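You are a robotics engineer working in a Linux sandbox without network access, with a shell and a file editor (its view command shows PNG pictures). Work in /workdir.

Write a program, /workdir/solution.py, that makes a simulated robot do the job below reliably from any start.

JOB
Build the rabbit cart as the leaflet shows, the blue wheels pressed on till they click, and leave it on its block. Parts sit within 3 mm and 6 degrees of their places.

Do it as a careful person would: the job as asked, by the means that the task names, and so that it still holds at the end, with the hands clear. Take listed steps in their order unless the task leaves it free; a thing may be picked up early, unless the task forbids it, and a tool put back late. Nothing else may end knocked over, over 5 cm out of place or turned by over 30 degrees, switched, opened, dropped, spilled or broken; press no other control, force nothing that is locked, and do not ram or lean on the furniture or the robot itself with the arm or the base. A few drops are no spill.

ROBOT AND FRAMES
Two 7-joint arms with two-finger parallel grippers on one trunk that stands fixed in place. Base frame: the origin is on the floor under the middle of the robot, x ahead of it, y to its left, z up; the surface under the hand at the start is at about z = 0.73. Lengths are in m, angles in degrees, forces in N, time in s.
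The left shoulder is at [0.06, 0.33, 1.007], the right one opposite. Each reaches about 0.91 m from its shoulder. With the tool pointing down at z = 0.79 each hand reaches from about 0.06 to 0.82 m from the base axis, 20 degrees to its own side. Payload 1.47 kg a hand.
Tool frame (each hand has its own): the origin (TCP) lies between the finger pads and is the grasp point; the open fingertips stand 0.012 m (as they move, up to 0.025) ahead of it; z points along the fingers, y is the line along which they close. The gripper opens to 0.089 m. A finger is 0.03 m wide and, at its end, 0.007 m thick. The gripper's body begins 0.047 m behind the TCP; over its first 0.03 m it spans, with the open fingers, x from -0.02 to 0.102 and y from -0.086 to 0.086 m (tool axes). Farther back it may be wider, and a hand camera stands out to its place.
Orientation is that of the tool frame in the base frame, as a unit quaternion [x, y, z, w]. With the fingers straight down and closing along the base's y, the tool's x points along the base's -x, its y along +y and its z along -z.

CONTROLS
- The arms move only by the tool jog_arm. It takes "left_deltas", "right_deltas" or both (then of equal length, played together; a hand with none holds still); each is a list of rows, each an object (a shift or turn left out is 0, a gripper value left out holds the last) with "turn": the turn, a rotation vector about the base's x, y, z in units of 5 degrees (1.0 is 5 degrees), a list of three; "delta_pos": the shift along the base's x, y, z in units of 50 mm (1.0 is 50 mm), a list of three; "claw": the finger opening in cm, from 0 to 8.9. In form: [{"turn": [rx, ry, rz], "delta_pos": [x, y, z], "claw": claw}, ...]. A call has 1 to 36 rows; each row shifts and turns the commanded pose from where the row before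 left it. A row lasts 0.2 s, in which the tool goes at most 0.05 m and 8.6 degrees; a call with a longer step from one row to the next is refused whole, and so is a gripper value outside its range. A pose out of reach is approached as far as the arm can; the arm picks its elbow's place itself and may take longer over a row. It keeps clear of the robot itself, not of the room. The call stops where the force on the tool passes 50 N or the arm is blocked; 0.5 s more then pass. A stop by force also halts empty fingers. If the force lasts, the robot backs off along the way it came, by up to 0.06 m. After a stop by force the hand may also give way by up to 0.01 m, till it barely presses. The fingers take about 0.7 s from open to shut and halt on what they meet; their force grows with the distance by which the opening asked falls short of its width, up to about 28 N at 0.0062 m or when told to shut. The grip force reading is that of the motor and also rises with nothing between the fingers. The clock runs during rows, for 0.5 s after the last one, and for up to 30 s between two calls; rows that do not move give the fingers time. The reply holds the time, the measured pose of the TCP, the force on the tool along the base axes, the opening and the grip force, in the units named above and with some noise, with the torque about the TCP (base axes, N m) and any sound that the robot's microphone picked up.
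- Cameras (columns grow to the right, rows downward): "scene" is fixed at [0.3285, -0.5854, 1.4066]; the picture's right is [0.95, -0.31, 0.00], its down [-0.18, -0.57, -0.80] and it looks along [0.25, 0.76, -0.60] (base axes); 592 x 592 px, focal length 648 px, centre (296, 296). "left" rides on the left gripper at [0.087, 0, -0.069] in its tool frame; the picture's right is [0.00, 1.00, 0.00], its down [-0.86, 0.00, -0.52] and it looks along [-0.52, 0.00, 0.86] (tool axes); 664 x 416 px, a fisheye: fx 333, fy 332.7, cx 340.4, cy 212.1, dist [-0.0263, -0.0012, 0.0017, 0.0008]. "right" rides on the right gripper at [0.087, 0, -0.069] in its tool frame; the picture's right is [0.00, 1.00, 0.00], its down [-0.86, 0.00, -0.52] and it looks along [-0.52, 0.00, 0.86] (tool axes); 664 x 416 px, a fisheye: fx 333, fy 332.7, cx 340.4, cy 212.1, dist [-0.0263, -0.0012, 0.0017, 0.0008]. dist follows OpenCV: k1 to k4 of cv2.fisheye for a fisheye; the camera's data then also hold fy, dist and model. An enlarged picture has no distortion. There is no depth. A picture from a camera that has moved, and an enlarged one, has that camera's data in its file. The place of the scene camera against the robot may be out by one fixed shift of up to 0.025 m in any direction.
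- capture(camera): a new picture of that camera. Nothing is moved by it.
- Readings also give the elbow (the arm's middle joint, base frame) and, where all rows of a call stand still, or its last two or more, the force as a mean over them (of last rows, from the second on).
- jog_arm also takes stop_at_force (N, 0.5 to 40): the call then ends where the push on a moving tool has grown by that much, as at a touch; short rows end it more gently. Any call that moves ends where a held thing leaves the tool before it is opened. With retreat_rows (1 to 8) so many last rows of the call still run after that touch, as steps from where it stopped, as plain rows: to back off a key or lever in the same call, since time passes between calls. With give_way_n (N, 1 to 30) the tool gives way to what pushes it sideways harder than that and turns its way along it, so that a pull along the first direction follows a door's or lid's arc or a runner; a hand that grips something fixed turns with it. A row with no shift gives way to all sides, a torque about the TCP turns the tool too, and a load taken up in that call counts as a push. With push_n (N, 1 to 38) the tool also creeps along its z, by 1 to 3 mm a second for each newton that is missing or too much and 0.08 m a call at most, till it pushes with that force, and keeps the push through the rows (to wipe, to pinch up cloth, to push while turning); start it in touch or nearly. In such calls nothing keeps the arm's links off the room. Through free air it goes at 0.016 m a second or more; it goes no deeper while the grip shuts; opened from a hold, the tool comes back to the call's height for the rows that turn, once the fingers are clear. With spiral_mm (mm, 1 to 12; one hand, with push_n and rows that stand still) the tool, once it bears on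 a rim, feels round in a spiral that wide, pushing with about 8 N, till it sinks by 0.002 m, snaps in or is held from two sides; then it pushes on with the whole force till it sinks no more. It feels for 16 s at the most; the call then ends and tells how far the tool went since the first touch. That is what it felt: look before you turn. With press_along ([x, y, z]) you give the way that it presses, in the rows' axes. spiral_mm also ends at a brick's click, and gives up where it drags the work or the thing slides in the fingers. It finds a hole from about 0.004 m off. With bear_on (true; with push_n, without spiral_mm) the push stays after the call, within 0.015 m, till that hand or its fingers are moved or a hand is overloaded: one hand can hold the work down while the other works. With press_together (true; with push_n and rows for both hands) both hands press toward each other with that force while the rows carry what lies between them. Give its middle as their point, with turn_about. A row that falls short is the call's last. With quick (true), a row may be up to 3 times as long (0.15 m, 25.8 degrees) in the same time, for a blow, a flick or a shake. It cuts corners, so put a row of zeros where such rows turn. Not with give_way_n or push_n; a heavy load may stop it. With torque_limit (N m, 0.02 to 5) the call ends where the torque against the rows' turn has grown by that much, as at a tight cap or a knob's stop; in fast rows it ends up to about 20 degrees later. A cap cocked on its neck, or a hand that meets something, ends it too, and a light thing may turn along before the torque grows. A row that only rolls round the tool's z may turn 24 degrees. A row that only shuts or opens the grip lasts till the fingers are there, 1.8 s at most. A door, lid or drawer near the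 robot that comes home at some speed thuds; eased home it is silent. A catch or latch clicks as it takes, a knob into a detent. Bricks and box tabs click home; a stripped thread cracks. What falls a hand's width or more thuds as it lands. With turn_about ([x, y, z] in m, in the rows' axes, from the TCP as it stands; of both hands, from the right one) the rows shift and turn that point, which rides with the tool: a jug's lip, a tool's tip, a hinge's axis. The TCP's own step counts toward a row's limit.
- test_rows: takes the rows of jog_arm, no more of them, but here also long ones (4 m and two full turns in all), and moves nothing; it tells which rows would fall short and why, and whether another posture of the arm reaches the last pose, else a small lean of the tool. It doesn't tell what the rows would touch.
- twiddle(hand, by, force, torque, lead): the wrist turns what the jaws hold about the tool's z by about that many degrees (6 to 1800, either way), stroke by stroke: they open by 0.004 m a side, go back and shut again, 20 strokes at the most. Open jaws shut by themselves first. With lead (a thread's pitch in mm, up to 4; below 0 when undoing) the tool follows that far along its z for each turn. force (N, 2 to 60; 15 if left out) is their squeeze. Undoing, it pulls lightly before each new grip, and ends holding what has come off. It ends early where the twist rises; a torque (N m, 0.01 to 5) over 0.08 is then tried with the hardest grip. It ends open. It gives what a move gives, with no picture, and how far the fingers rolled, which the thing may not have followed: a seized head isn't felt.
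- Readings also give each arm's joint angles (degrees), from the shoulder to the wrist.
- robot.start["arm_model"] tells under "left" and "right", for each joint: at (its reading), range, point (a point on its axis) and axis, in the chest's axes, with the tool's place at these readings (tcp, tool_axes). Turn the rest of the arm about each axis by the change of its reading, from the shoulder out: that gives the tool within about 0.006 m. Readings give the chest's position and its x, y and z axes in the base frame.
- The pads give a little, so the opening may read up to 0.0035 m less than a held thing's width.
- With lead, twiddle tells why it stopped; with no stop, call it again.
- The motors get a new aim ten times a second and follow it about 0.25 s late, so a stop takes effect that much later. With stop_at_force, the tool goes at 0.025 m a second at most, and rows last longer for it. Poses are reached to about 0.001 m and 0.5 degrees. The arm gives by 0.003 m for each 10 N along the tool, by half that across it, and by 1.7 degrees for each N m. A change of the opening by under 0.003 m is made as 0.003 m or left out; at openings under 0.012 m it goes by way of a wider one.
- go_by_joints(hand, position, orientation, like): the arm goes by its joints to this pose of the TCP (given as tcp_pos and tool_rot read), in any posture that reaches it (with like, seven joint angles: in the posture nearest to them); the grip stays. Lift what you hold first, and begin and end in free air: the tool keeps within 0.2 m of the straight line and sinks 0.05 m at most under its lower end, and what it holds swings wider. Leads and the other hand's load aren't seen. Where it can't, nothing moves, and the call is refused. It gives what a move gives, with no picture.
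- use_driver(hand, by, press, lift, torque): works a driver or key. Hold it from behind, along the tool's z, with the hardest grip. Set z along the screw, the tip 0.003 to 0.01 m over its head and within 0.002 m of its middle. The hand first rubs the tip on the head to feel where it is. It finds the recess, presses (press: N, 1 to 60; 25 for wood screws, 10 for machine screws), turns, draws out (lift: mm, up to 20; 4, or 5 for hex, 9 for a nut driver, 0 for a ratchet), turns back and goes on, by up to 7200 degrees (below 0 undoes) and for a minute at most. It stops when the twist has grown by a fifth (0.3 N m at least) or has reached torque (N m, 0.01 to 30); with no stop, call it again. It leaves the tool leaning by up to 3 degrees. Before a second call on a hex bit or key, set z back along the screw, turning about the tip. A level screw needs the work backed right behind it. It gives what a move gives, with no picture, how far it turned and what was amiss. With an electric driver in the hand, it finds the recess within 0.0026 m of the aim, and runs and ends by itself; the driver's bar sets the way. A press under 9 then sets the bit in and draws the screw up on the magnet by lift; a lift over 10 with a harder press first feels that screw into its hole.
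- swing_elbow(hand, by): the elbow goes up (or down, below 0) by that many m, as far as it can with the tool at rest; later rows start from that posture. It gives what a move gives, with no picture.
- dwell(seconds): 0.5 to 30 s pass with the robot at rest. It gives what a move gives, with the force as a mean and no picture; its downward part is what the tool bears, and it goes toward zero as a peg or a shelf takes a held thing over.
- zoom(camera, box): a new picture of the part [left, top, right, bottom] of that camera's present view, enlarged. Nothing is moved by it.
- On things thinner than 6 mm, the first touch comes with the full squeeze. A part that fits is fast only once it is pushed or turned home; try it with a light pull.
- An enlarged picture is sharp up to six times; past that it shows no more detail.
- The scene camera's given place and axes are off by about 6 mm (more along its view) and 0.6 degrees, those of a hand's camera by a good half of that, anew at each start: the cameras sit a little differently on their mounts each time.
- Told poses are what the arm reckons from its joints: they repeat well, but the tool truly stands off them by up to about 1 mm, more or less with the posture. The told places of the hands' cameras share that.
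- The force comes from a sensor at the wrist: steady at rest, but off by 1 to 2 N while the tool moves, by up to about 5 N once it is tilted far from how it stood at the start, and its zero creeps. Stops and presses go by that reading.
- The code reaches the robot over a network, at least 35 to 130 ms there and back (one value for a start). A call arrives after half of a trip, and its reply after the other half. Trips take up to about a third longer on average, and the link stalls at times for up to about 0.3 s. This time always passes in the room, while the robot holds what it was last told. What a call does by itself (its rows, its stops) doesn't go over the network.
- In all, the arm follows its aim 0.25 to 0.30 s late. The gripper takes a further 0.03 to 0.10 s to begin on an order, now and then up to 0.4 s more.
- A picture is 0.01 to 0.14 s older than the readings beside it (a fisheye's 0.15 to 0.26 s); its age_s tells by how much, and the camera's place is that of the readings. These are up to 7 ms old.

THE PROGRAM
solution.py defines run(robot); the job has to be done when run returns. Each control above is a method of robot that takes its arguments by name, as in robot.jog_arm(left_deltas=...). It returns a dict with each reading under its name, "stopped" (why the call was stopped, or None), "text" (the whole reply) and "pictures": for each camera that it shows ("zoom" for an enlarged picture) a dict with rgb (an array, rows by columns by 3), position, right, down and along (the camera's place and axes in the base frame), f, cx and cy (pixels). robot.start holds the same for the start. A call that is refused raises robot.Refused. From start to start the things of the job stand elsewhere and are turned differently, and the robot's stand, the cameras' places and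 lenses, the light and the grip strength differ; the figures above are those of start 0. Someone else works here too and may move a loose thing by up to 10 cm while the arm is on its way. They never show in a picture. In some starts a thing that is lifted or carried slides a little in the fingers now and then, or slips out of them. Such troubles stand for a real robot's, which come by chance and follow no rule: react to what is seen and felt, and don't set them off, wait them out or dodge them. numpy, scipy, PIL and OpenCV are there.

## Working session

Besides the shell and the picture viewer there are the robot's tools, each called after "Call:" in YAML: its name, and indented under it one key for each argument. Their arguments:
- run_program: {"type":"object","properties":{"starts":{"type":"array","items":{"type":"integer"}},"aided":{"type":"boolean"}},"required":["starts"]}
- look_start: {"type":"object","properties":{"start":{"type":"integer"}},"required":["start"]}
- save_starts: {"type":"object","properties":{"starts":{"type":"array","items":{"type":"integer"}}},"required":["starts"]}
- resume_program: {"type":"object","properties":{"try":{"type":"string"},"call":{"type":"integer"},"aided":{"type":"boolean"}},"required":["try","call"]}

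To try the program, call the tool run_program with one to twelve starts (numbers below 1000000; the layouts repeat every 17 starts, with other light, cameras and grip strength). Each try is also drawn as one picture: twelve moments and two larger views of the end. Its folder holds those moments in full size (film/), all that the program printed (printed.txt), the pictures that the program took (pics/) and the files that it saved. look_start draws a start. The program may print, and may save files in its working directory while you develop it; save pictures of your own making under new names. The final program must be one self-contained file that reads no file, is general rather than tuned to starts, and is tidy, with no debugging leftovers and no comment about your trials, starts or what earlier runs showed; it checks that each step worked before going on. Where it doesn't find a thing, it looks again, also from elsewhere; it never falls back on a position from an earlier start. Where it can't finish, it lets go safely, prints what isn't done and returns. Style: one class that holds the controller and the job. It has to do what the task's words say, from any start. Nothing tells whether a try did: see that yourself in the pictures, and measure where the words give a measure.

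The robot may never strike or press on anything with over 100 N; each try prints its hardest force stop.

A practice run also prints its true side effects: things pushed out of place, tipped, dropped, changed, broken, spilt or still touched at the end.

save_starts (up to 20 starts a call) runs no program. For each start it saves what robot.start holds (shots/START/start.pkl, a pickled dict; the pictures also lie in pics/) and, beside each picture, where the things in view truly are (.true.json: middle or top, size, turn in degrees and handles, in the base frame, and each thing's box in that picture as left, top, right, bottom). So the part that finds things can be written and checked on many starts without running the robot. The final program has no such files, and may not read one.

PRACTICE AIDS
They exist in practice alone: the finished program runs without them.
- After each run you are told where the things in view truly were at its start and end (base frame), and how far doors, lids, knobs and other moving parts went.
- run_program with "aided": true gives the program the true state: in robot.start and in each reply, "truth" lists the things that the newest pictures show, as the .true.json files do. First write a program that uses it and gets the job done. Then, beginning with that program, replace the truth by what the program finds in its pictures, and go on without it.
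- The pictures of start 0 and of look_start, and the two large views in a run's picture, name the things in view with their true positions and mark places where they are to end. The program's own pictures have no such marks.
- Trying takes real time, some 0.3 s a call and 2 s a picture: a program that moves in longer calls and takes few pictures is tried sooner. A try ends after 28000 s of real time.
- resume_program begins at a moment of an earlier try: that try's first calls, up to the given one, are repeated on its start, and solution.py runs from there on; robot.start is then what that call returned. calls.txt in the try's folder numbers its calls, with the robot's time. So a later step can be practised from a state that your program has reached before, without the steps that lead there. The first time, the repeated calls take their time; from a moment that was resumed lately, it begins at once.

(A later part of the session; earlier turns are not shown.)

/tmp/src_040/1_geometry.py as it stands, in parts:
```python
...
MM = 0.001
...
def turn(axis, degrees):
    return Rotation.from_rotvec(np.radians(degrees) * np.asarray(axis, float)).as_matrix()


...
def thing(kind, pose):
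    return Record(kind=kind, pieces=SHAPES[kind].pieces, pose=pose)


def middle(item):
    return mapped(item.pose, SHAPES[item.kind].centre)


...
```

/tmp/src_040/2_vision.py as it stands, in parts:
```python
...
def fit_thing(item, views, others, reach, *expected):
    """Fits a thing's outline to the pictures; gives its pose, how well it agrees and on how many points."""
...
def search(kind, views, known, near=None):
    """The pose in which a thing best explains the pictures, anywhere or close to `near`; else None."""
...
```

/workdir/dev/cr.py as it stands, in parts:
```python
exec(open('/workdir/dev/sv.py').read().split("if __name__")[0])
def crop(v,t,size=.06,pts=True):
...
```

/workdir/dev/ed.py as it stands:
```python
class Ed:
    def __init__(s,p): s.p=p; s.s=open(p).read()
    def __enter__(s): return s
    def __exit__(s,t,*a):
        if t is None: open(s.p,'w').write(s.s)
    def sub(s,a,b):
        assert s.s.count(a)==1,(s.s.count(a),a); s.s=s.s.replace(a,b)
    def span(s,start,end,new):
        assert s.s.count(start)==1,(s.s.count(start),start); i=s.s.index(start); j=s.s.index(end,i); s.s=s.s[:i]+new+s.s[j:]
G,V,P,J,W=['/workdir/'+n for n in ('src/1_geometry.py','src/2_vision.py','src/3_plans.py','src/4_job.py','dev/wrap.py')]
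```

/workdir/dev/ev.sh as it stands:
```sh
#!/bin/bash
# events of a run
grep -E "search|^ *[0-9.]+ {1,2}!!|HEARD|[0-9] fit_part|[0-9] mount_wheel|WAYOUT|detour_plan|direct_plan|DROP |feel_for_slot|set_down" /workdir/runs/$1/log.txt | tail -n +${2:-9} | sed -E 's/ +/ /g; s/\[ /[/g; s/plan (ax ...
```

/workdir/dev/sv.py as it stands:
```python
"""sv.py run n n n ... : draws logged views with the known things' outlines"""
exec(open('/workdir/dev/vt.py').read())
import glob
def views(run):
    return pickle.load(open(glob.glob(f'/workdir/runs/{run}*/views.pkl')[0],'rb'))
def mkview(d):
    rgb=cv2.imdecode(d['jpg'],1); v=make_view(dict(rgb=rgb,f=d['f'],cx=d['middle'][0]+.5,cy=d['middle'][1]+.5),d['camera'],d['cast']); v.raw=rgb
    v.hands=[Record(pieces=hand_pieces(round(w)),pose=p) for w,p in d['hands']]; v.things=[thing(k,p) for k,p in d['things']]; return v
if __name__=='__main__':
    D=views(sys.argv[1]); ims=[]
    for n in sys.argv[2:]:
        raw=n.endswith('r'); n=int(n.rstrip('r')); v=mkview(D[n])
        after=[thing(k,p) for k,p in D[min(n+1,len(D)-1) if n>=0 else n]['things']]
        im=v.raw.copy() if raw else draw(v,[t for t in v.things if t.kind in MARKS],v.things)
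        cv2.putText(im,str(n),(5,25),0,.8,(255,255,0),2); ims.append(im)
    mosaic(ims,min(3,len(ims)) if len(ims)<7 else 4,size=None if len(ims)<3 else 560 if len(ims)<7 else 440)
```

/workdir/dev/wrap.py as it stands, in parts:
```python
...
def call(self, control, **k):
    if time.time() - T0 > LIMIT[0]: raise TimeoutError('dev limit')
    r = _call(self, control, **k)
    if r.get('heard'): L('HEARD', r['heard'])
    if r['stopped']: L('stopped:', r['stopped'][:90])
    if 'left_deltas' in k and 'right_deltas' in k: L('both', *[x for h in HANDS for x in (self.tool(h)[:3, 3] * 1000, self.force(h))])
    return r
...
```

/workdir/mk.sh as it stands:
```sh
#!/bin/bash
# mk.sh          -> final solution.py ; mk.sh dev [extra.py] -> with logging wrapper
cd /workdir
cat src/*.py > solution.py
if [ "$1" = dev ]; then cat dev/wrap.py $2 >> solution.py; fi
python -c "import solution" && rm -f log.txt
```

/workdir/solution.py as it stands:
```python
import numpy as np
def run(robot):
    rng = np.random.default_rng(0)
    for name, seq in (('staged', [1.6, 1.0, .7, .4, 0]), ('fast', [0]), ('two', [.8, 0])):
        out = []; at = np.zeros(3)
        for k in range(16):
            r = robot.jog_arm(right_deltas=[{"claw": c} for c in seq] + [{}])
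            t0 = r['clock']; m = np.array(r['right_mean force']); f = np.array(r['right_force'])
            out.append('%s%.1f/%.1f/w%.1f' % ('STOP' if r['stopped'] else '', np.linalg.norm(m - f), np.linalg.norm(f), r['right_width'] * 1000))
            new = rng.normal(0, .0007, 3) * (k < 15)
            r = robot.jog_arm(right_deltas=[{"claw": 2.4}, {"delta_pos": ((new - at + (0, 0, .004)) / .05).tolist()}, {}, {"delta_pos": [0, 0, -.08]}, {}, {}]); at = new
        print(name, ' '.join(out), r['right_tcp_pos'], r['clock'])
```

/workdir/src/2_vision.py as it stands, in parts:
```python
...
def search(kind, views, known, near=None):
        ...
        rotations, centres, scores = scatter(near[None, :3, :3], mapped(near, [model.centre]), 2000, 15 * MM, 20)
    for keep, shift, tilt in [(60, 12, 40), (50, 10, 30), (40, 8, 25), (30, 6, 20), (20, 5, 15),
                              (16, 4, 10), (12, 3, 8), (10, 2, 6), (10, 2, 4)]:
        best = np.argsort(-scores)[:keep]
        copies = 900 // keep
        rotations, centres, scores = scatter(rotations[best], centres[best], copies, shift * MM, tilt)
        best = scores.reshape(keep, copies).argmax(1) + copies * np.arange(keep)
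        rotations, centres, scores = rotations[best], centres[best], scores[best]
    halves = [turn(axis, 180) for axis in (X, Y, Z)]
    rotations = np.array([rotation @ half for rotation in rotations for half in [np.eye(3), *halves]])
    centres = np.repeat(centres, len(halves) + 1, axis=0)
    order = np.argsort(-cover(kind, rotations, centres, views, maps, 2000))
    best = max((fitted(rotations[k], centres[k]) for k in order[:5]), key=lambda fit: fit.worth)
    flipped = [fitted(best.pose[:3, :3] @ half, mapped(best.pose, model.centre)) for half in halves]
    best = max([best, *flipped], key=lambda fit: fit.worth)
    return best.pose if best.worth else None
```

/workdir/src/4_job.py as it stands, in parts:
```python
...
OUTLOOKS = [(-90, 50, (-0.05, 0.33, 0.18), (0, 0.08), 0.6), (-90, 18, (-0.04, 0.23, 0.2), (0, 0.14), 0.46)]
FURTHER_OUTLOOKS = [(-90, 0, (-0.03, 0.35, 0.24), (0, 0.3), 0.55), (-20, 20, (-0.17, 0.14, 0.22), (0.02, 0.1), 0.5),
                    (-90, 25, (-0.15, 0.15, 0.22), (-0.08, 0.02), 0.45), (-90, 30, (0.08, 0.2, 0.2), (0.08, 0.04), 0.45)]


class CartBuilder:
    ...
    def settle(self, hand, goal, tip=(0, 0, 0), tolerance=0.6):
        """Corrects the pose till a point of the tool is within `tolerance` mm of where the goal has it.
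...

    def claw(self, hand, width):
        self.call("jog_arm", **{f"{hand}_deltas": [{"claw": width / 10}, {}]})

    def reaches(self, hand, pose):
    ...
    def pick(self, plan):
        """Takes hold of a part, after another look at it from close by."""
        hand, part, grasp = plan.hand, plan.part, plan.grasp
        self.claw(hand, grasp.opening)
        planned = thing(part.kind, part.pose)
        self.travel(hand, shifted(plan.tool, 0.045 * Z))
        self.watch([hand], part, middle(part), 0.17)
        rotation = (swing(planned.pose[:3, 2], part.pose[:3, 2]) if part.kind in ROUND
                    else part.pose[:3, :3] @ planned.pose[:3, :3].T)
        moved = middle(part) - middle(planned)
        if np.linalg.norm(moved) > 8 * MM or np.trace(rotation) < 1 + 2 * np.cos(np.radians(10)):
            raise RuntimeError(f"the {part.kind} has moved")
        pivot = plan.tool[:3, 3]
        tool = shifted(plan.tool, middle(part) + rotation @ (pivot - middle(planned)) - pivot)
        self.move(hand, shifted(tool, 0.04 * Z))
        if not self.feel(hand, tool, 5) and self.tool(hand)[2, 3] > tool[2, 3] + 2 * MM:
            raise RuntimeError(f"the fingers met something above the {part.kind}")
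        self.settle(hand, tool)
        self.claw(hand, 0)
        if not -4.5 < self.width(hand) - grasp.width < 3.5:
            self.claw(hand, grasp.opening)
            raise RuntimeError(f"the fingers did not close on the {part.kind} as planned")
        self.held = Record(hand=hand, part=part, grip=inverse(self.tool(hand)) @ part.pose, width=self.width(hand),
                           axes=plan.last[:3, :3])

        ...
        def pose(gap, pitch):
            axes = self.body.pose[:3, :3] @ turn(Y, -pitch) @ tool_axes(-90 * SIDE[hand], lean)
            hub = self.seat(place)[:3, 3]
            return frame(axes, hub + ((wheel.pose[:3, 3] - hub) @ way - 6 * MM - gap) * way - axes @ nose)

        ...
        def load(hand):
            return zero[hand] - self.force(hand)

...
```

```bash
cd /workdir; python - <<'E'
exec(open('/workdir/dev/ed.py').read())
with Ed(J) as e:
    e.sub('''    def claw(self, hand, width):
        self.call("jog_arm", **{f"{hand}_deltas": [{"claw": width / 10}, {}]})
''','''    def claw(self, hand, *widths):
        """Takes the fingers through some openings; as a stop halts them, the last one is then asked for again."""
        rows = [{"claw": width / 10} for width in widths] + [{}]
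        if self.call("jog_arm", **{f"{hand}_deltas": rows})["stopped"]:
            self.call("jog_arm", **{f"{hand}_deltas": rows[-2:]})
''')
    e.sub('''        self.settle(hand, tool)
        self.claw(hand, 0)
''','''        self.settle(hand, tool)
        self.claw(hand, grasp.width + 2.5, grasp.width - 1, 0)
''')
    e.sub('''FURTHER_OUTLOOKS = [(-90, 0, (-0.03, 0.35, 0.24), (0, 0.3), 0.55), (-20, 20, (-0.17, 0.14, 0.22), (0.02, 0.1), 0.5),
                    (-90, 25, (-0.15, 0.15, 0.22), (-0.08, 0.02), 0.45), (-90, 30, (0.08, 0.2, 0.2), (0.08, 0.04), 0.45)]''',
'''FURTHER_OUTLOOKS = [(-90, 0, (-0.03, 0.35, 0.24), (0, 0.3), 0.55),
                    (-20, 20, (-0.17, 0.14, 0.22), (0.02, 0.1), 0.5),
                    (-90, 25, (-0.15, 0.15, 0.22), (-0.08, 0.02), 0.45),
                    (-90, 30, (0.08, 0.2, 0.2), (0.08, 0.04), 0.45)]''')
E
sed -i 's/trace(.claw., lambda s, r, h, w: (h, w, s.width(h)), False)/trace("claw", lambda s, r, h, *w: (h, w[-1], s.width(h)), False)/' dev/wrap.py; grep -n 'claw' dev/wrap.py
awk '$1>=168 && $1<=200' runs/040_start103/log.txt | cut -c1-190 | sed -E 's/ +/ /g' | head -40
```

```text
35:trace("claw", lambda s, r, h, *w: (h, w[-1], s.width(h)), False)
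 171.5 =feel True e [ 0.6 -0.1 -0.1] [-0.1 0.3 -0.2] F [0. 0.2 0.4] 0.0s
 171.5 =travel right [-104.8 -78. 81.2](h90 l30,-0) e [ 0.6 -0.1 -0.1] [-0.1 0.3 -0.2] F [0. 0.2 0.4] 0.2s
 171.5 look#24 right f523 located [-0. -0.3 -0.1]
 171.5 fit wheel agree 0.87/93 d [-0. 0.1 -0.4] [ 0.1 -0. 0.1]
 176.5 =feel True e [-0.2 -0. -1. ] [-0.1 -0.2 -0.2] F [0.1 0.3 0.5] 0.0s
 177.7 =settle e [-0.4 0.1 0.3] [-0.1 -0.2 -0.2] F [0. 0.2 0.5] 0.0s
 179.5 =claw right 0 50.8 0.0s
 179.5 insert the rear blue wheel ['right']
 179.5 lift
 184.1 =travel right [ 89. -91.8 55.2](h89 l30,-0) e [-0.5 0. -0.6] [ 0.5 0. -0.1] F [0. 0.1 0.4] 0.1s
 184.1 look#25 left f321 located [-0.1 -0. 0.1]
 184.1 fit body agree 0.94/662 d [ 0. -0.1 0. ] [-0.1 -0.1 0. ]
 184.1 fit axle agree 1.00/106 d [-0. 0. -0.1] [ 0. -0.1 -0. ]
 184.1 look#26 right f309 located [0.1 0.2 0.1]
 184.1 fit body agree 0.77/610 d [-0. -0.2 -0. ] [-0. 0.1 -0. ]
 184.1 fit wheel agree 0.00/113 d [-0. -0.1 -0. ] [-0. 0. -0.]
 184.1 fit wheel agree 0.35/125 d [-0.2 -3.7 4.6] [-1.1 0. 0.2]
 184.1 search wheel near wheel [ 89.1 -89.2 30.6] z[ -0.5 -51.5 25.2] x 1.3s
 184.1 =watch_entry {'gap': 53.52, 'miss': 2.7, 'angle': 153.97} grip [-10.2 0.6 22. ] [-31.7 0.3 -47.7] body [44.8 -0.3 0. ] z[-0. 0. 57.3] x[57.3 -0.4 0. ] 2.6s
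 184.1 !! insert the wheel has slid too far in the fingers
 184.1 !! mount_wheel the wheel has slid too far in the fingers
 184.1 make_safe
 184.1 put_aside
 184.1 set_down [ -10. -150. 25.6](h71 l-116,1)
 190.6 =feel True e [0.1 0.3 0.1] [-0.1 0.1 0. ] F [ 0.2 -0. 0.2] 0.0s
 190.6 =travel right [ -10.6 -152.4 64.8](h89 l30,-0) e [0.1 0.3 0.1] [-0.1 0.1 0. ] F [ 0.2 -0. 0.2] 0.1s
 190.6 look#27 right f457 located [-0.2 -0.2 0.2]
 190.6 fit wheel agree 0.66/124 d [ 0. 0.3 -0. ] [ 0.3 -0.1 -0.2]
 190.6 fit wheel agree 0.69/125 d [-0.1 0.5 0.8] [ 0.5 -0.3 -0.5]
 194.0 =feel True e [ 0.1 0.3 -0.1] [-0.1 0.4 0. ] F [-0.1 0.2 0.4] 0.0s
 194.0 let_go
 195.2 =claw right 59.8 60.5 0.0s
 197.4 park left
```

```bash
cd /workdir; python dev/sv.py 040_start103 25r 26r 27
```

```text
(no output)
```

View /workdir/pics/m1.png

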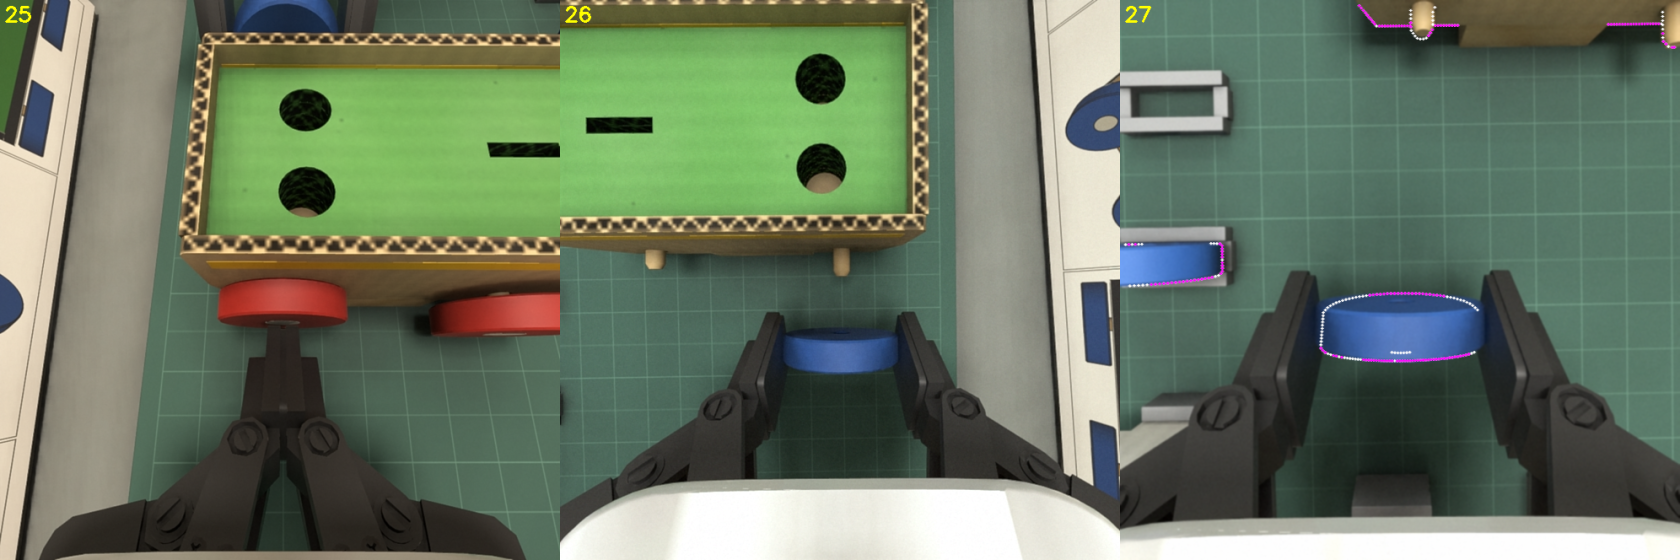

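```bash
cd /workdir; python - <<'E'
exec(open('/workdir/dev/ed.py').read())
with Ed(V) as e:
    e.sub('''    halves = [turn(axis, 180) for axis in (X, Y, Z)]
''','''    halves = [turn(axis, 180) for axis in (X, Y, Z) if near is None]
''')
E
cat > /tmp/a.py <<'E'
__name__='x'
exec(open('/workdir/dev/sv.py').read())
import re
for f in sorted(glob.glob('/workdir/runs/0[2-4]*/log.txt')):
    lines=open(f).read().split('\n'); run=f.split('/')[-2]; D=None
    for i,l in enumerate(lines):
        m=re.search(r'search (\w+) near (.*)',l)
        if not m or run<'034': continue
        looks=[]
        for k in range(i-1,0,-1):
            q=re.search(r'look#(\d+)',lines[k])
            if q: looks.append(int(q.group(1)))
            elif looks and 'fit' in lines[k] or looks and 'look' not in lines[k]: break
        D=D or pickle.load(open(f.replace('log.txt','views.pkl'),'rb')); vs=[mkview(D[n]) for n in looks]; kind=m.group(1); T=vs[0].things
        tools=[h.pose[:3,3] for h in vs[0].hands]
        part=min((t for t in T if t.kind==kind),key=lambda t:min(np.linalg.norm(middle(t)-p) for p in tools))
        others=[t for t in T if t is not part]; r=search(kind,vs,others,near=part.pose)
        print(run,l.split()[0],kind,'was',(part.pose[:3,3]*1000).round(),part.pose[:3,2].round(2),'| old',re.sub(' +',' ',m.group(2))[:55],'| new',None if r is None else ((r[:3,3]*1000).round(1),np.degrees(r[:3,2]).round(1),'%.2f'%fit_thing(thing(kind,r),vs,others,MM,MM,1)[1]))
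E
python /tmp/a.py | sed -E 's/array//g; s/ +/ /g'
```

```text
036_start35 825.2 rabbit was [ 16. -0. 116.] [-0.01 -0.01 1. ] | old rabbit [ 5.8 -1.5 115.4] z[-1.3 -2.6 57.2] x[57.2 3.8 1 | new (([ 5.8, -1.5, 115.4]), ([-1.3, -2.6, 57.2]), '0.64')
039_start10 492.3 rabbit was [ 16. -0. 115.] [-0.01 -0. 1. ] | old rabbit [12.1 -0.7 80.3] z[-0.2 0.1 57.3] x[57.3 1.3 0.2 | new (([12.1, -0.7, 80.3]), ([-0.2, 0.1, 57.3]), '0.83')
040_start103 184.1 wheel was [ 89. -74. 44.] [0.01 1. 0.01] | old wheel [ 89.1 -89.2 30.6] z[ -0.5 -51.5 25.2] x 1.3s | new (([ 88.4, -83.5, 37.7]), ([ 0.9, 57.1, -4.3]), '0.89')
040_start103 418.8 rabbit was [ 14. -1. 116.] [-0. 0. 1.] | old rabbit [16.3 -1.1 99.7] z[-0.3 -0.2 57.3] x[57.3 0.7 0. | new (([16.3, -1.1, 99.7]), ([-0.3, -0.2, 57.3]), '0.85')
040_start113 342.4 rabbit was [ 16. -0. 116.] [-0. -0. 1.] | old None 3.6s | new None
040_start113 357.2 rabbit was [ -11. -150. 13.] [-0. -0. 1.] | old None 1.0s | new None
```

```bash
cd /workdir; ./mk.sh dev; rm -rf /tmp/src_043; cp -r src /tmp/src_043
```

```text
(no output)
```

Call:
run_program:
  starts: [122,123,124,125,126,127,128,129,130,131]

```text
start 122: the program ran to its end; ended at 496 s after 330 calls; force stops 0; side effects: none; picture: runs/043_start122/film.png
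truly, at the start (base frame, m): red wheel axle middle [0.56, 0.255, 0.775], turned 90.0 degrees; wooden carrot middle [0.65, -0.19, 0.787], turned -90.0 degrees; red wheel axle middle [0.56, 0.11, 0.775], turned 90.0 degrees; wooden carrot middle [0.725, -0.19, 0.787], turned -90.0 degrees; rabbit driver middle [0.561, -0.145, 0.796], turned -90.0 degrees; blue wheel middle [0.56, -0.011, 0.775], turned -64.0 degrees; blue wheel middle [0.56, -0.076, 0.775], turned -64.0 degrees
truly, at the end (base frame, m): red wheel axle middle [0.665, 0.052, 0.78], turned 178.0 degrees; wooden carrot middle [0.748, 0.064, 0.833], turned -90.0 degrees; red wheel axle middle [0.755, 0.051, 0.78], turned -178.0 degrees; wooden carrot middle [0.748, 0.035, 0.833], turned -90.0 degrees; rabbit driver middle [0.68, 0.051, 0.846], turned -91.0 degrees; blue wheel middle [0.754, 0.005, 0.78], turned 0.0 degrees; blue wheel middle [0.664, 0.006, 0.78], turned 4.0 degrees; cart body middle [0.71, 0.05, 0.798], turned -91.0 degrees; cart board middle [0.665, 0.05, 0.757], turned -90.0 degrees
The rabbit cart is built.
clock 496.2 cpu 104 wall 1175 looks 77 MB 288

start 123: the program ran to its end; ended at 511 s after 335 calls; force stops 0; side effects: none; picture: runs/043_start123/film.png
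truly, at the start (base frame, m): red wheel axle middle [0.56, 0.255, 0.775], turned 90.0 degrees; wooden carrot middle [0.65, -0.19, 0.787], turned -90.0 degrees; red wheel axle middle [0.56, 0.11, 0.775], turned 90.0 degrees; wooden carrot middle [0.725, -0.19, 0.787], turned -90.0 degrees; rabbit driver middle [0.561, -0.145, 0.796], turned -90.0 degrees; blue wheel middle [0.56, -0.011, 0.775], turned -64.0 degrees; blue wheel middle [0.56, -0.076, 0.775], turned -64.0 degrees; cart body middle [0.71, 0.05, 0.798], turned -90.0 degrees; cart board middle [0.665, 0.05, 0.757], turned -90.0 degrees
truly, at the end (base frame, m): red wheel axle middle [0.664, 0.051, 0.78], turned -178.0 degrees; wooden carrot middle [0.747, 0.036, 0.833], turned -90.0 degrees; red wheel axle middle [0.754, 0.052, 0.78], turned -173.0 degrees; wooden carrot middle [0.747, 0.065, 0.833], turned -90.0 degrees; rabbit driver middle [0.68, 0.051, 0.846], turned -90.0 degrees; blue wheel middle [0.754, 0.006, 0.78], turned 0.0 degrees; blue wheel middle [0.664, 0.005, 0.78], turned -180.0 degrees; cart body middle [0.709, 0.051, 0.798], turned -90.0 degrees; cart board middle [0.665, 0.05, 0.757], turned -90.0 degrees
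The rabbit cart is built.
clock 510.9 cpu 103 wall 1227 looks 82 MB 293

start 124: the program ran to its end; ended at 786 s after 627 calls; force stops 0; side effects: none; picture: runs/043_start124/film.png
truly, at the start (base frame, m): red wheel axle middle [0.51, 0.205, 0.775], turned 90.0 degrees; wooden carrot middle [0.6, -0.24, 0.787], turned -90.0 degrees; red wheel axle middle [0.51, 0.06, 0.775], turned 90.0 degrees; wooden carrot middle [0.675, -0.24, 0.787], turned -90.0 degrees; rabbit driver middle [0.511, -0.195, 0.796], turned -90.0 degrees; blue wheel middle [0.51, -0.061, 0.775], turned -64.0 degrees; blue wheel middle [0.51, -0.126, 0.775], turned -64.0 degrees; cart body middle [0.66, 0.0, 0.798], turned -90.0 degrees; cart board middle [0.615, 0.0, 0.757], turned -90.0 degrees
truly, at the end (base frame, m): red wheel axle middle [0.616, 0.002, 0.78], turned -168.0 degrees; wooden carrot middle [0.698, -0.015, 0.833], turned -20.0 degrees; red wheel axle middle [0.705, 0.003, 0.78], turned 0.0 degrees; wooden carrot middle [0.698, 0.016, 0.833], turned -100.0 degrees; rabbit driver middle [0.631, 0.001, 0.846], turned -90.0 degrees; blue wheel middle [0.705, -0.043, 0.78], turned 0.0 degrees; blue wheel middle [0.616, -0.044, 0.78], turned 180.0 degrees; cart body middle [0.661, 0.001, 0.798], turned -90.0 degrees; cart board middle [0.615, 0.0, 0.757], turned -90.0 degrees
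Mishap: the wheel has slid too far in the fingers.
Mishap: the carrot slipped out of the fingers.
Mishap: the carrot slipped out of the fingers.
The rabbit cart is built.
clock 786.2 cpu 160 wall 1780 looks 144 MB 369

start 125: the program ran to its end; ended at 496 s after 353 calls; force stops 0; side effects: none; picture: runs/043_start125/film.png
truly, at the start (base frame, m): red wheel axle middle [0.61, 0.205, 0.775], turned 90.0 degrees; wooden carrot middle [0.7, -0.24, 0.787], turned -90.0 degrees; red wheel axle middle [0.61, 0.06, 0.775], turned 90.0 degrees; wooden carrot middle [0.775, -0.24, 0.787], turned -90.0 degrees; rabbit driver middle [0.611, -0.195, 0.796], turned -90.0 degrees; blue wheel middle [0.61, -0.061, 0.775], turned -64.0 degrees; blue wheel middle [0.61, -0.126, 0.775], turned -64.0 degrees
truly, at the end (base frame, m): red wheel axle middle [0.714, 0.002, 0.78], turned -179.0 degrees; wooden carrot middle [0.798, -0.016, 0.833], turned -80.0 degrees; red wheel axle middle [0.804, 0.001, 0.78], turned -1.0 degrees; wooden carrot middle [0.798, 0.014, 0.833], turned -110.0 degrees; rabbit driver middle [0.731, 0.0, 0.846], turned -91.0 degrees; blue wheel middle [0.804, -0.045, 0.78], turned -1.0 degrees; blue wheel middle [0.714, -0.044, 0.78], turned 179.0 degrees; cart body middle [0.76, 0.0, 0.798], turned -91.0 degrees; cart board middle [0.715, 0.0, 0.757], turned -90.0 degrees
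The rabbit cart is built.
clock 495.8 cpu 108 wall 1180 looks 81 MB 293

start 126: the program ran to its end; ended at 503 s after 350 calls; force stops 0; side effects: none; picture: runs/043_start126/film.png
truly, at the start (base frame, m): red wheel axle middle [0.51, 0.155, 0.775], turned 90.0 degrees; wooden carrot middle [0.6, -0.29, 0.787], turned -90.0 degrees; red wheel axle middle [0.51, 0.01, 0.775], turned 90.0 degrees; wooden carrot middle [0.675, -0.29, 0.787], turned -90.0 degrees; rabbit driver middle [0.511, -0.245, 0.796], turned -90.0 degrees; blue wheel middle [0.51, -0.111, 0.775], turned -64.0 degrees; blue wheel middle [0.51, -0.176, 0.775], turned -64.0 degrees; cart body middle [0.66, -0.05, 0.798], turned -90.0 degrees; cart board middle [0.615, -0.05, 0.757], turned -90.0 degrees
truly, at the end (base frame, m): red wheel axle middle [0.615, -0.048, 0.78], turned -168.0 degrees; wooden carrot middle [0.698, -0.064, 0.833], turned -90.0 degrees; red wheel axle middle [0.705, -0.049, 0.78], turned 1.0 degrees; wooden carrot middle [0.698, -0.035, 0.833], turned -100.0 degrees; rabbit driver middle [0.631, -0.05, 0.846], turned -90.0 degrees; blue wheel middle [0.705, -0.095, 0.78], turned 180.0 degrees; blue wheel middle [0.615, -0.094, 0.78], turned 1.0 degrees; cart body middle [0.66, -0.05, 0.798], turned -90.0 degrees; cart board middle [0.615, -0.05, 0.757], turned -90.0 degrees
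The rabbit cart is built.
clock 503.1 cpu 113 wall 1223 looks 91 MB 300

start 127: the program ran to its end; ended at 488 s after 347 calls; force stops 0; side effects: none; picture: runs/043_start127/film.png
truly, at the start (base frame, m): red wheel axle middle [0.41, 0.155, 0.775], turned 90.0 degrees; wooden carrot middle [0.5, -0.29, 0.787], turned -90.0 degrees; red wheel axle middle [0.41, 0.01, 0.775], turned 90.0 degrees; wooden carrot middle [0.575, -0.29, 0.787], turned -90.0 degrees; rabbit driver middle [0.411, -0.245, 0.796], turned -90.0 degrees; blue wheel middle [0.41, -0.111, 0.775], turned -64.0 degrees; blue wheel middle [0.41, -0.176, 0.775], turned -64.0 degrees; cart body middle [0.56, -0.05, 0.798], turned -90.0 degrees; cart board middle [0.515, -0.05, 0.757], turned -90.0 degrees
truly, at the end (base frame, m): red wheel axle middle [0.515, -0.048, 0.78], turned -166.0 degrees; wooden carrot middle [0.597, -0.065, 0.833], turned -90.0 degrees; red wheel axle middle [0.605, -0.048, 0.78], turned -169.0 degrees; wooden carrot middle [0.598, -0.035, 0.833], turned -90.0 degrees; rabbit driver middle [0.531, -0.05, 0.846], turned -90.0 degrees; blue wheel middle [0.605, -0.094, 0.78], turned 180.0 degrees; blue wheel middle [0.514, -0.094, 0.78], turned 179.0 degrees; cart body middle [0.56, -0.05, 0.798], turned -90.0 degrees; cart board middle [0.515, -0.05, 0.757], turned -90.0 degrees
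The rabbit cart is built.
clock 488.1 cpu 107 wall 1198 looks 91 MB 295

start 128: the program ran to its end; ended at 553 s after 359 calls; force stops 0; side effects: none; picture: runs/043_start128/film.png
truly, at the start (base frame, m): red wheel axle middle [0.41, 0.205, 0.775], turned 90.0 degrees; wooden carrot middle [0.5, -0.24, 0.787], turned -90.0 degrees; red wheel axle middle [0.41, 0.06, 0.775], turned 90.0 degrees; wooden carrot middle [0.575, -0.24, 0.787], turned -90.0 degrees; rabbit driver middle [0.411, -0.195, 0.796], turned -90.0 degrees; blue wheel middle [0.41, -0.061, 0.775], turned -64.0 degrees; blue wheel middle [0.41, -0.126, 0.775], turned -64.0 degrees; cart body middle [0.56, 0.0, 0.798], turned -90.0 degrees; cart board middle [0.515, 0.0, 0.757], turned -90.0 degrees
truly, at the end (base frame, m): red wheel axle middle [0.516, 0.002, 0.78], turned -176.0 degrees; wooden carrot middle [0.599, -0.015, 0.833], turned -90.0 degrees; red wheel axle middle [0.607, 0.001, 0.78], turned -174.0 degrees; wooden carrot middle [0.599, 0.014, 0.833], turned -90.0 degrees; rabbit driver middle [0.532, 0.0, 0.846], turned -91.0 degrees; blue wheel middle [0.606, -0.045, 0.78], turned -1.0 degrees; blue wheel middle [0.515, -0.044, 0.78], turned 179.0 degrees; cart body middle [0.561, 0.0, 0.798], turned -91.0 degrees; cart board middle [0.515, 0.0, 0.757], turned -90.0 degrees
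The rabbit cart is built.
clock 552.5 cpu 106 wall 1310 looks 83 MB 287

start 129: the program ran to its end; ended at 584 s after 400 calls; force stops 0; side effects: none; picture: runs/043_start129/film.png
truly, at the start (base frame, m): red wheel axle middle [0.41, 0.105, 0.775], turned 90.0 degrees; wooden carrot middle [0.5, -0.34, 0.787], turned -90.0 degrees; red wheel axle middle [0.41, -0.04, 0.775], turned 90.0 degrees; wooden carrot middle [0.575, -0.34, 0.787], turned -90.0 degrees; rabbit driver middle [0.411, -0.295, 0.796], turned -90.0 degrees; blue wheel middle [0.41, -0.161, 0.775], turned -64.0 degrees; blue wheel middle [0.41, -0.226, 0.775], turned -64.0 degrees; cart body middle [0.56, -0.1, 0.798], turned -90.0 degrees; cart board middle [0.515, -0.1, 0.757], turned -90.0 degrees
truly, at the end (base frame, m): red wheel axle middle [0.515, -0.099, 0.78], turned 175.0 degrees; wooden carrot middle [0.598, -0.115, 0.833], turned -90.0 degrees; red wheel axle middle [0.605, -0.099, 0.78], turned 0.0 degrees; wooden carrot middle [0.598, -0.085, 0.833], turned -90.0 degrees; rabbit driver middle [0.531, -0.099, 0.846], turned -91.0 degrees; blue wheel middle [0.605, -0.145, 0.78], turned 180.0 degrees; blue wheel middle [0.514, -0.145, 0.78], turned -1.0 degrees; cart body middle [0.56, -0.1, 0.798], turned -91.0 degrees; cart board middle [0.515, -0.1, 0.757], turned -90.0 degrees; cart leaflet middle [0.839, 0.002, 0.863], turned -80.0 degrees
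The rabbit cart is built.
clock 584.4 cpu 122 wall 1467 looks 109 MB 306

start 130: the program ran to its end; ended at 678 s after 383 calls; force stops 0; side effects: none; picture: runs/043_start130/film.png
truly, at the start (base frame, m): red wheel axle middle [0.41, 0.155, 0.775], turned 90.0 degrees; wooden carrot middle [0.5, -0.29, 0.787], turned -90.0 degrees; red wheel axle middle [0.41, 0.01, 0.775], turned 90.0 degrees; wooden carrot middle [0.575, -0.29, 0.787], turned -90.0 degrees; rabbit driver middle [0.411, -0.245, 0.796], turned -90.0 degrees; blue wheel middle [0.41, -0.111, 0.775], turned -64.0 degrees; blue wheel middle [0.41, -0.176, 0.775], turned -64.0 degrees; cart body middle [0.56, -0.05, 0.798], turned -90.0 degrees; cart board middle [0.515, -0.05, 0.757], turned -90.0 degrees
truly, at the end (base frame, m): red wheel axle middle [0.515, -0.049, 0.78], turned 10.0 degrees; wooden carrot middle [0.5, -0.29, 0.787], turned -90.0 degrees; red wheel axle middle [0.605, -0.05, 0.78], turned 21.0 degrees; wooden carrot middle [0.575, -0.29, 0.787], turned -90.0 degrees; rabbit driver middle [0.33, -0.244, 0.763], turned -91.0 degrees; blue wheel middle [0.605, -0.096, 0.78], turned -1.0 degrees; blue wheel middle [0.515, -0.095, 0.78], turned 0.0 degrees; cart body middle [0.56, -0.05, 0.798], turned -91.0 degrees; cart board middle [0.515, -0.05, 0.757], turned -90.0 degrees
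Mishap: the rabbit slipped out of the fingers.
Mishap: no rabbit is in sight.
Mishap: no rabbit is in sight.
Mishap: no rabbit is in sight.
Mishap: no rabbit is in sight.
Not done: the rabbit, the first carrot, the second carrot.
clock 678.1 cpu 208 wall 1456 looks 107 MB 595

start 131: the program ran to its end; ended at 913 s after 604 calls; force stops 0; side effects: none; picture: runs/043_start131/film.png
truly, at the start (base frame, m): red wheel axle middle [0.51, 0.255, 0.775], turned 90.0 degrees; wooden carrot middle [0.6, -0.19, 0.787], turned -90.0 degrees; red wheel axle middle [0.51, 0.11, 0.775], turned 90.0 degrees; wooden carrot middle [0.675, -0.19, 0.787], turned -90.0 degrees; rabbit driver middle [0.511, -0.145, 0.796], turned -90.0 degrees; blue wheel middle [0.51, -0.011, 0.775], turned -64.0 degrees; blue wheel middle [0.51, -0.076, 0.775], turned -64.0 degrees; cart body middle [0.66, 0.05, 0.798], turned -90.0 degrees; cart board middle [0.615, 0.05, 0.757], turned -90.0 degrees
truly, at the end (base frame, m): red wheel axle middle [0.615, 0.052, 0.78], turned -174.0 degrees; wooden carrot middle [0.698, 0.035, 0.833], turned -90.0 degrees; red wheel axle middle [0.705, 0.051, 0.78], turned -175.0 degrees; wooden carrot middle [0.698, 0.065, 0.833], turned -90.0 degrees; rabbit driver middle [0.631, 0.05, 0.846], turned -90.0 degrees; blue wheel middle [0.705, 0.005, 0.78], turned 0.0 degrees; blue wheel middle [0.615, 0.006, 0.78], turned 2.0 degrees; cart body middle [0.66, 0.05, 0.798], turned -90.0 degrees; cart board middle [0.615, 0.05, 0.757], turned -90.0 degrees; cart leaflet middle [0.926, 0.132, 0.863], turned -97.0 degrees
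Mishap: the right hand met something on its way.
Mishap: the rabbit slipped out of the fingers.
Mishap: the rabbit slipped out of the fingers.
The rabbit cart is built.
clock 912.9 cpu 209 wall 1900 looks 106 MB 314
```

```bash
cd /workdir; awk '/fit_part the rabbit/{f=1} f' runs/043_start130/log.txt | grep -vE "unreach|fit (body|axle|wheel|carrot)" | cut -c1-150 | sed -E 's/ +/ /g' | sed -n 12,60p | grep -E "claw|lift|stopped|!!|HEARD|look|search" | head -32; for s in 131 124; do echo; dev/ev.sh 043_start$s 9 | awk '/!!/{f=1} f' | cut -c1-175 | head -22; done
```

```text
 368.5 =claw right 0 5.1000000000000005 0.0s
 368.5 lift
 370.1 !! lift the rabbit slipped out of the fingers
 370.1 !! insert the rabbit slipped out of the fingers
 370.1 !! fit_part the rabbit slipped out of the fingers
 375.0 =claw left 14 14.1 0.0s
 383.2 =claw right 14 14.1 0.0s
 384.5 look#59 left f315 located [-0.1 0.1 -0.3]
 387.1 look#60 left f313 located [ 0.2 -1. 0.5]
 392.0 look#61 right f316 located [-0.3 0.1 0.5]
 394.7 look#62 right f317 located [ 0.3 0.2 -0.4]
 398.4 search rabbit None 5.3s
 409.7 look#63 left f285 located [-0.2 0.5 -0.2]
 413.9 look#64 left f345 located [-0.2 0.7 0. ]
 418.3 look#65 left f340 located [ 0.4 -0.5 -0.2]
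 421.6 look#66 left f384 located [-0.2 -0.1 0.3]
 428.5 look#67 right f285 located [ 0.3 -0.5 0.3]
 432.7 look#68 right f343 located [-0.2 0.1 -0.3]
 437.2 look#69 right f340 located [-0.4 -0.3 -0. ]
 440.4 look#70 right f387 located [-0.1 0.6 0.2]
 444.8 search rabbit None 21.6s

 352.8 !! fit_part the right hand met something on its way
 352.8 set_down [-11. -149.7 0. ](h34 l-172,-51)
 361.0 !! set_down the right hand met something on its way
 395.4 search rabbit rabbit [-34. -148.5 19.5] z[-56.1 0.6 11.6] x[11.6 -0.1 56.1]
 395.4 fit_part the rabbit
 395.4 =direct_plan None None goal None
 395.4 =detour_plan right plan rabbit (0, -1, 100) cost 0.2 pad [43.3 0. 22.3] tool [-76.6 -148. 43.1] (h-1 l0,2) -> (h-1 l0,2) goal rabbit [35.3 -150.5 20.1] z[-56.1 0.6 11.6
 434.1 set_down [35.3 -150.5 20.1](h179 l1,102)
 453.5 =direct_plan None None goal None
 453.5 =detour_plan right plan rabbit (0, -1, 100) cost 0.2 pad [43.3 0. 22.3] tool [-6.8 -149.3 45. ] (h-1 l-0,1) -> (h-1 l-0,1) goal rabbit [65.3 -120.7 20.3] z[-56.2 0.9 11
 483.2 set_down [65.3 -120.7 20.3](h179 l2,101)
 502.1 =direct_plan None None goal None
 502.1 =detour_plan right plan rabbit (0, -1, 100) cost 0.2 pad [43.3 0. 22.3] tool [23.6 -119.4 46.2] (h-1 l-1,1) -> (h-1 l-1,1) goal rabbit [35.4 -151.1 20.3] z[-56.2 1.3 11
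 534.1 set_down [35.4 -151.1 20.3](h178 l2,101)
 553.3 =direct_plan None None goal None
 553.3 =detour_plan right plan rabbit (0, -1, 100) cost 0.2 pad [43.3 0. 22.3] tool [-6.1 -149.9 46.9] (h-2 l-0,2) -> (h-2 l-0,2) goal rabbit [65.2 -121.3 19.9] z[-56. 1.6 12.
 582.9 set_down [65.2 -121.3 19.9](h178 l3,102)
 584.6 !! set_down the rabbit slipped out of the fingers
 584.6 !! fit_part the rabbit slipped out of the fingers
 607.4 search rabbit rabbit [65.9 -118.6 19.6] z[-56.1 1. 11.6] x[11.6 -0.2 56.1]
 607.4 fit_part the rabbit
 607.4 =direct_plan None None goal None

 242.9 !! mount_wheel the wheel has slid too far in the fingers
 242.9 set_down [-10. -150. 26.](h169 l90,-0)
 281.0 mount_wheel the rear blue wheel
 281.0 =direct_plan right plan wheel (0, 1, 300) cost 1.9 pad [9.5 0. 17.7] tool [-9.4 -167.2 36.1] (h90 l30,0) -> (h91 l30,1) goal wheel [92.1 -45. 30.2] z[-1. 57.3 0. ] x
 347.1 HEARD snap
 362.6 mount_wheel the front blue wheel
 362.6 =direct_plan right plan wheel (0, 1, 280) cost 3.4 pad [9.5 0. 17.7] tool [-105. -137.6 40.1] (h89 l16,-0) -> (h90 l10,-0) goal wheel [0.4 -46.2 30.3] z[0. 57.3 0. ] x
 448.2 HEARD snap
 463.9 fit_part the rabbit
 463.9 =direct_plan right plan rabbit (0, -1, 200) cost 0.3 pad [-17.7 0. 57.5] tool [-108. -194.7 59.8] (h-0 l0,-20) -> (h0 l0,-20) goal rabbit [15.6 0.4 50. ] z[0. -0.1 57.3
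 508.1 feel_for_slot the rabbit
 513.0 fit_part the first carrot
 513.0 =direct_plan right plan carrot (0, 1, 210) cost 1.0 pad [-24. 0. 52.8] tool [57.3 -244.6 57.6] (h60 l26,-15) -> (h50 l23,-19) goal carrot [83.8 15.7 47.9] z[0.1 0. 57.3
 552.3 fit_part the second carrot
 552.3 =direct_plan right plan carrot (0, 1, 210) cost 1.5 pad [-23. 0. 58.8] tool [-19.6 -247.9 62.1] (h60 l26,-15) -> (h60 l26,-15) goal carrot [83.8 -14.3 47.8] z[0. -0.1 5
 574.7 !! fit_part the carrot slipped out of the fingers
 603.5 search carrot carrot [22.2 -106.9 7.9] z[28.5 49.7 2.1] x
 603.5 fit_part the second carrot
 603.5 =direct_plan None None goal None
 603.5 =detour_plan right plan carrot (0, 1, 90) cost 6.8 pad [32. 0. 21.7] tool [40.9 -81.7 30.5] (h-120 l7,8) -> (h90 l-0,10) goal carrot [50. -113. 9.1] z[0. -57.3 0. ] x
 643.0 set_down [50. -113. 9.1](h0 l-90,0)
 668.1 =direct_plan right plan carrot (1, 1, 220) cost 7.5 pad [-34.2 0. 72.2] tool [44.6 -189.1 32.3] (h-92 l47,-1) -> (h60 l33,-20) goal carrot [84.2 -15.5 47.7] z[-0.1 1.5 
```

View /workdir/runs/043_start130/film.png

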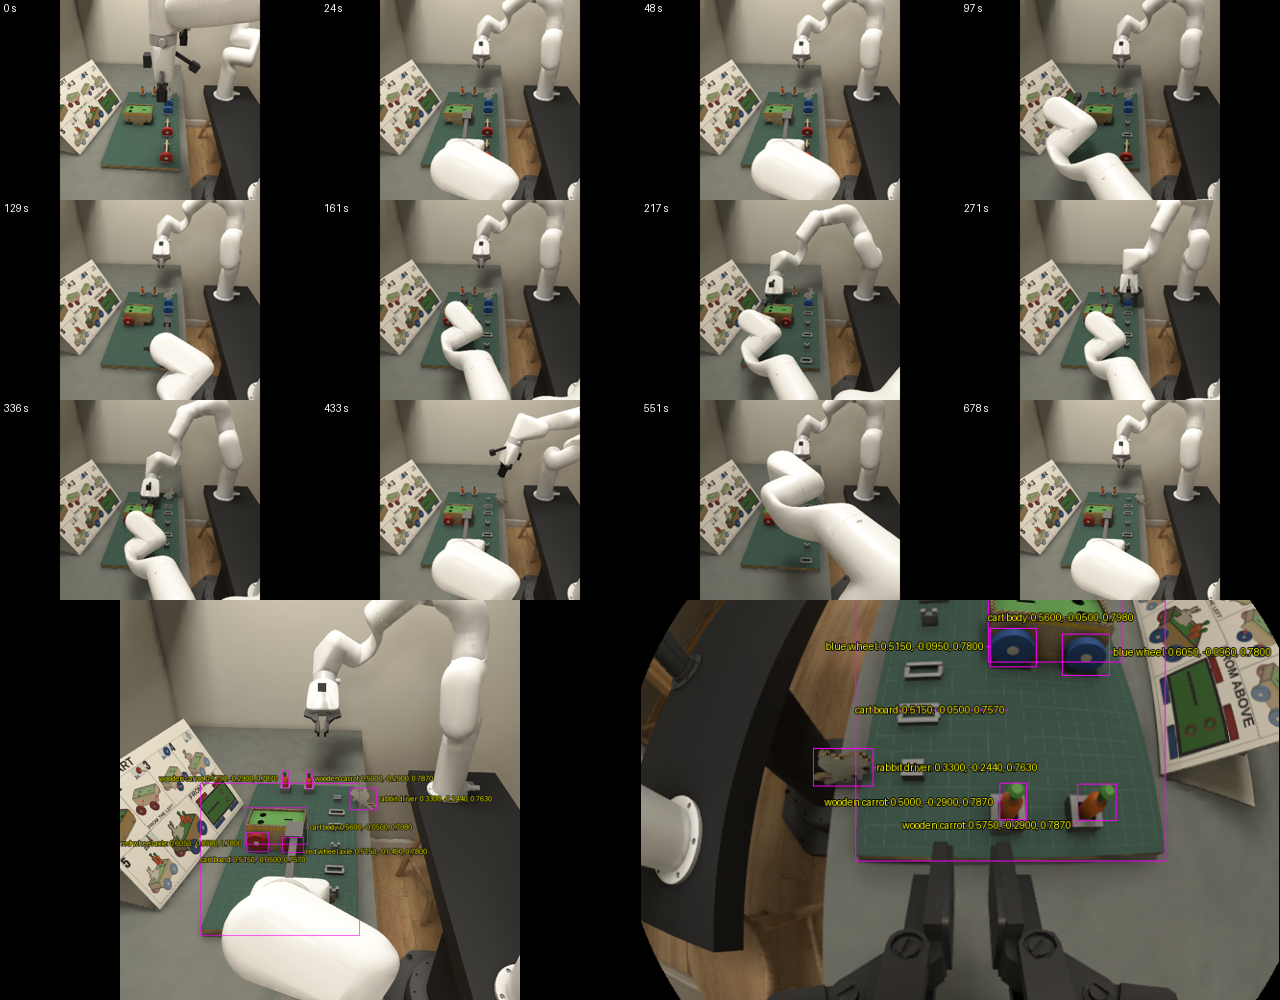

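```bash
cd /workdir; dev/ev.sh 043_start131 9 | awk '$1>=607' | cut -c1-185 | head -14; awk '$1>=338 && $1<=362' runs/043_start131/log.txt | grep -vE "fit (body|axle|wheel|carrot)" | cut -c1-170 | sed -E 's/ +/ /g' | head -24; python dev/sv.py 043_start130 61r 62r 67r 69r
```

```text
 607.4 search rabbit rabbit [65.9 -118.6 19.6] z[-56.1 1. 11.6] x[11.6 -0.2 56.1]
 607.4 fit_part the rabbit
 607.4 =direct_plan None None goal None
 607.4 =detour_plan right plan rabbit (0, -1, 100) cost 0.1 pad [43.3 0. 22.3] tool [23.3 -117.9 43.1] (h-1 l0,2) -> (h-1 l0,2) goal rabbit [35.3 -150.8 20.1] z[-56.1 1. 11.6] x[11.6 -0
 644.5 set_down [35.3 -150.8 20.1](h179 l2,102)
 647.4 !! set_down the rabbit slipped out of the fingers
 647.4 !! fit_part the rabbit slipped out of the fingers
 670.5 search rabbit rabbit [45.2 -173.4 3.1] z[-56.2 -11. -0.3] x[11. -56.2 -0.2]
 670.5 fit_part the rabbit
 670.5 =direct_plan None None goal None
 670.5 =detour_plan right plan rabbit (2, 1, 120) cost 10.6 pad [-7.6 0. 27.8] tool [37.8 -175. 30.8] (h11 l6,-30) -> (h0 l-0,-30) goal rabbit [36.4 120.9 2.6] z[-57.3 0. 0. ] x[-0. -57
 723.7 set_down [36.4 120.9 2.6](h-90 l0,90)
 750.7 =direct_plan left plan rabbit (1, 1, 130) cost 15.1 pad [47.7 21.5 76. ] tool [-50.7 127.6 30.1] (h10 l8,-39) -> (h95 l-50,7) goal rabbit [15.4 -0. 49.8] z[-0. -0. 57.3] x[57.3 -
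 809.5 fit_part the first carrot
 338.9 =feel True e [ 1.4 -0. -0.7] [-0.3 -0. 0.3] F [-0.2 -0.1 0. ] 0.0s
 342.7 =settle e [-0.3 0.5 -0.3] [-0.3 -0. 0.5] F [-0.1 -0.3 0.1] 0.0s
 345.3 =claw right 0 4.7 0.0s
 345.3 insert the rabbit ('left', 'right')
 345.3 lift
 352.8 stopped: stopped in row 7 (right hand): the force on the tool changed by as much as was asked; the 
 352.8 =feel False e [-0. 0.3 2.1] [ 0.3 0.1 -0.3] F [-0.2 -0.1 0.9] STOP 0.0s
 352.8 !! travel the right hand met something on its way
 352.8 !! insert the right hand met something on its way
 352.8 !! fit_part the right hand met something on its way
 352.8 make_safe
 352.8 put_aside
 352.8 set_down [ -11. -149.7 0. ](h34 l-172,-51)
 361.0 stopped: stopped in row 25 (right hand): the force on the tool changed by as much as was asked; the
 361.0 =feel False e [ 0.4 -0. 33.2] [-0.1 0. -0. ] F [-0.1 -0.1 0.6] STOP 0.0s
 361.0 !! travel the right hand met something on its way
 361.0 !! set_down the right hand met something on its way
 361.0 !! put_aside the right hand met something on its way
 361.0 let_go
```

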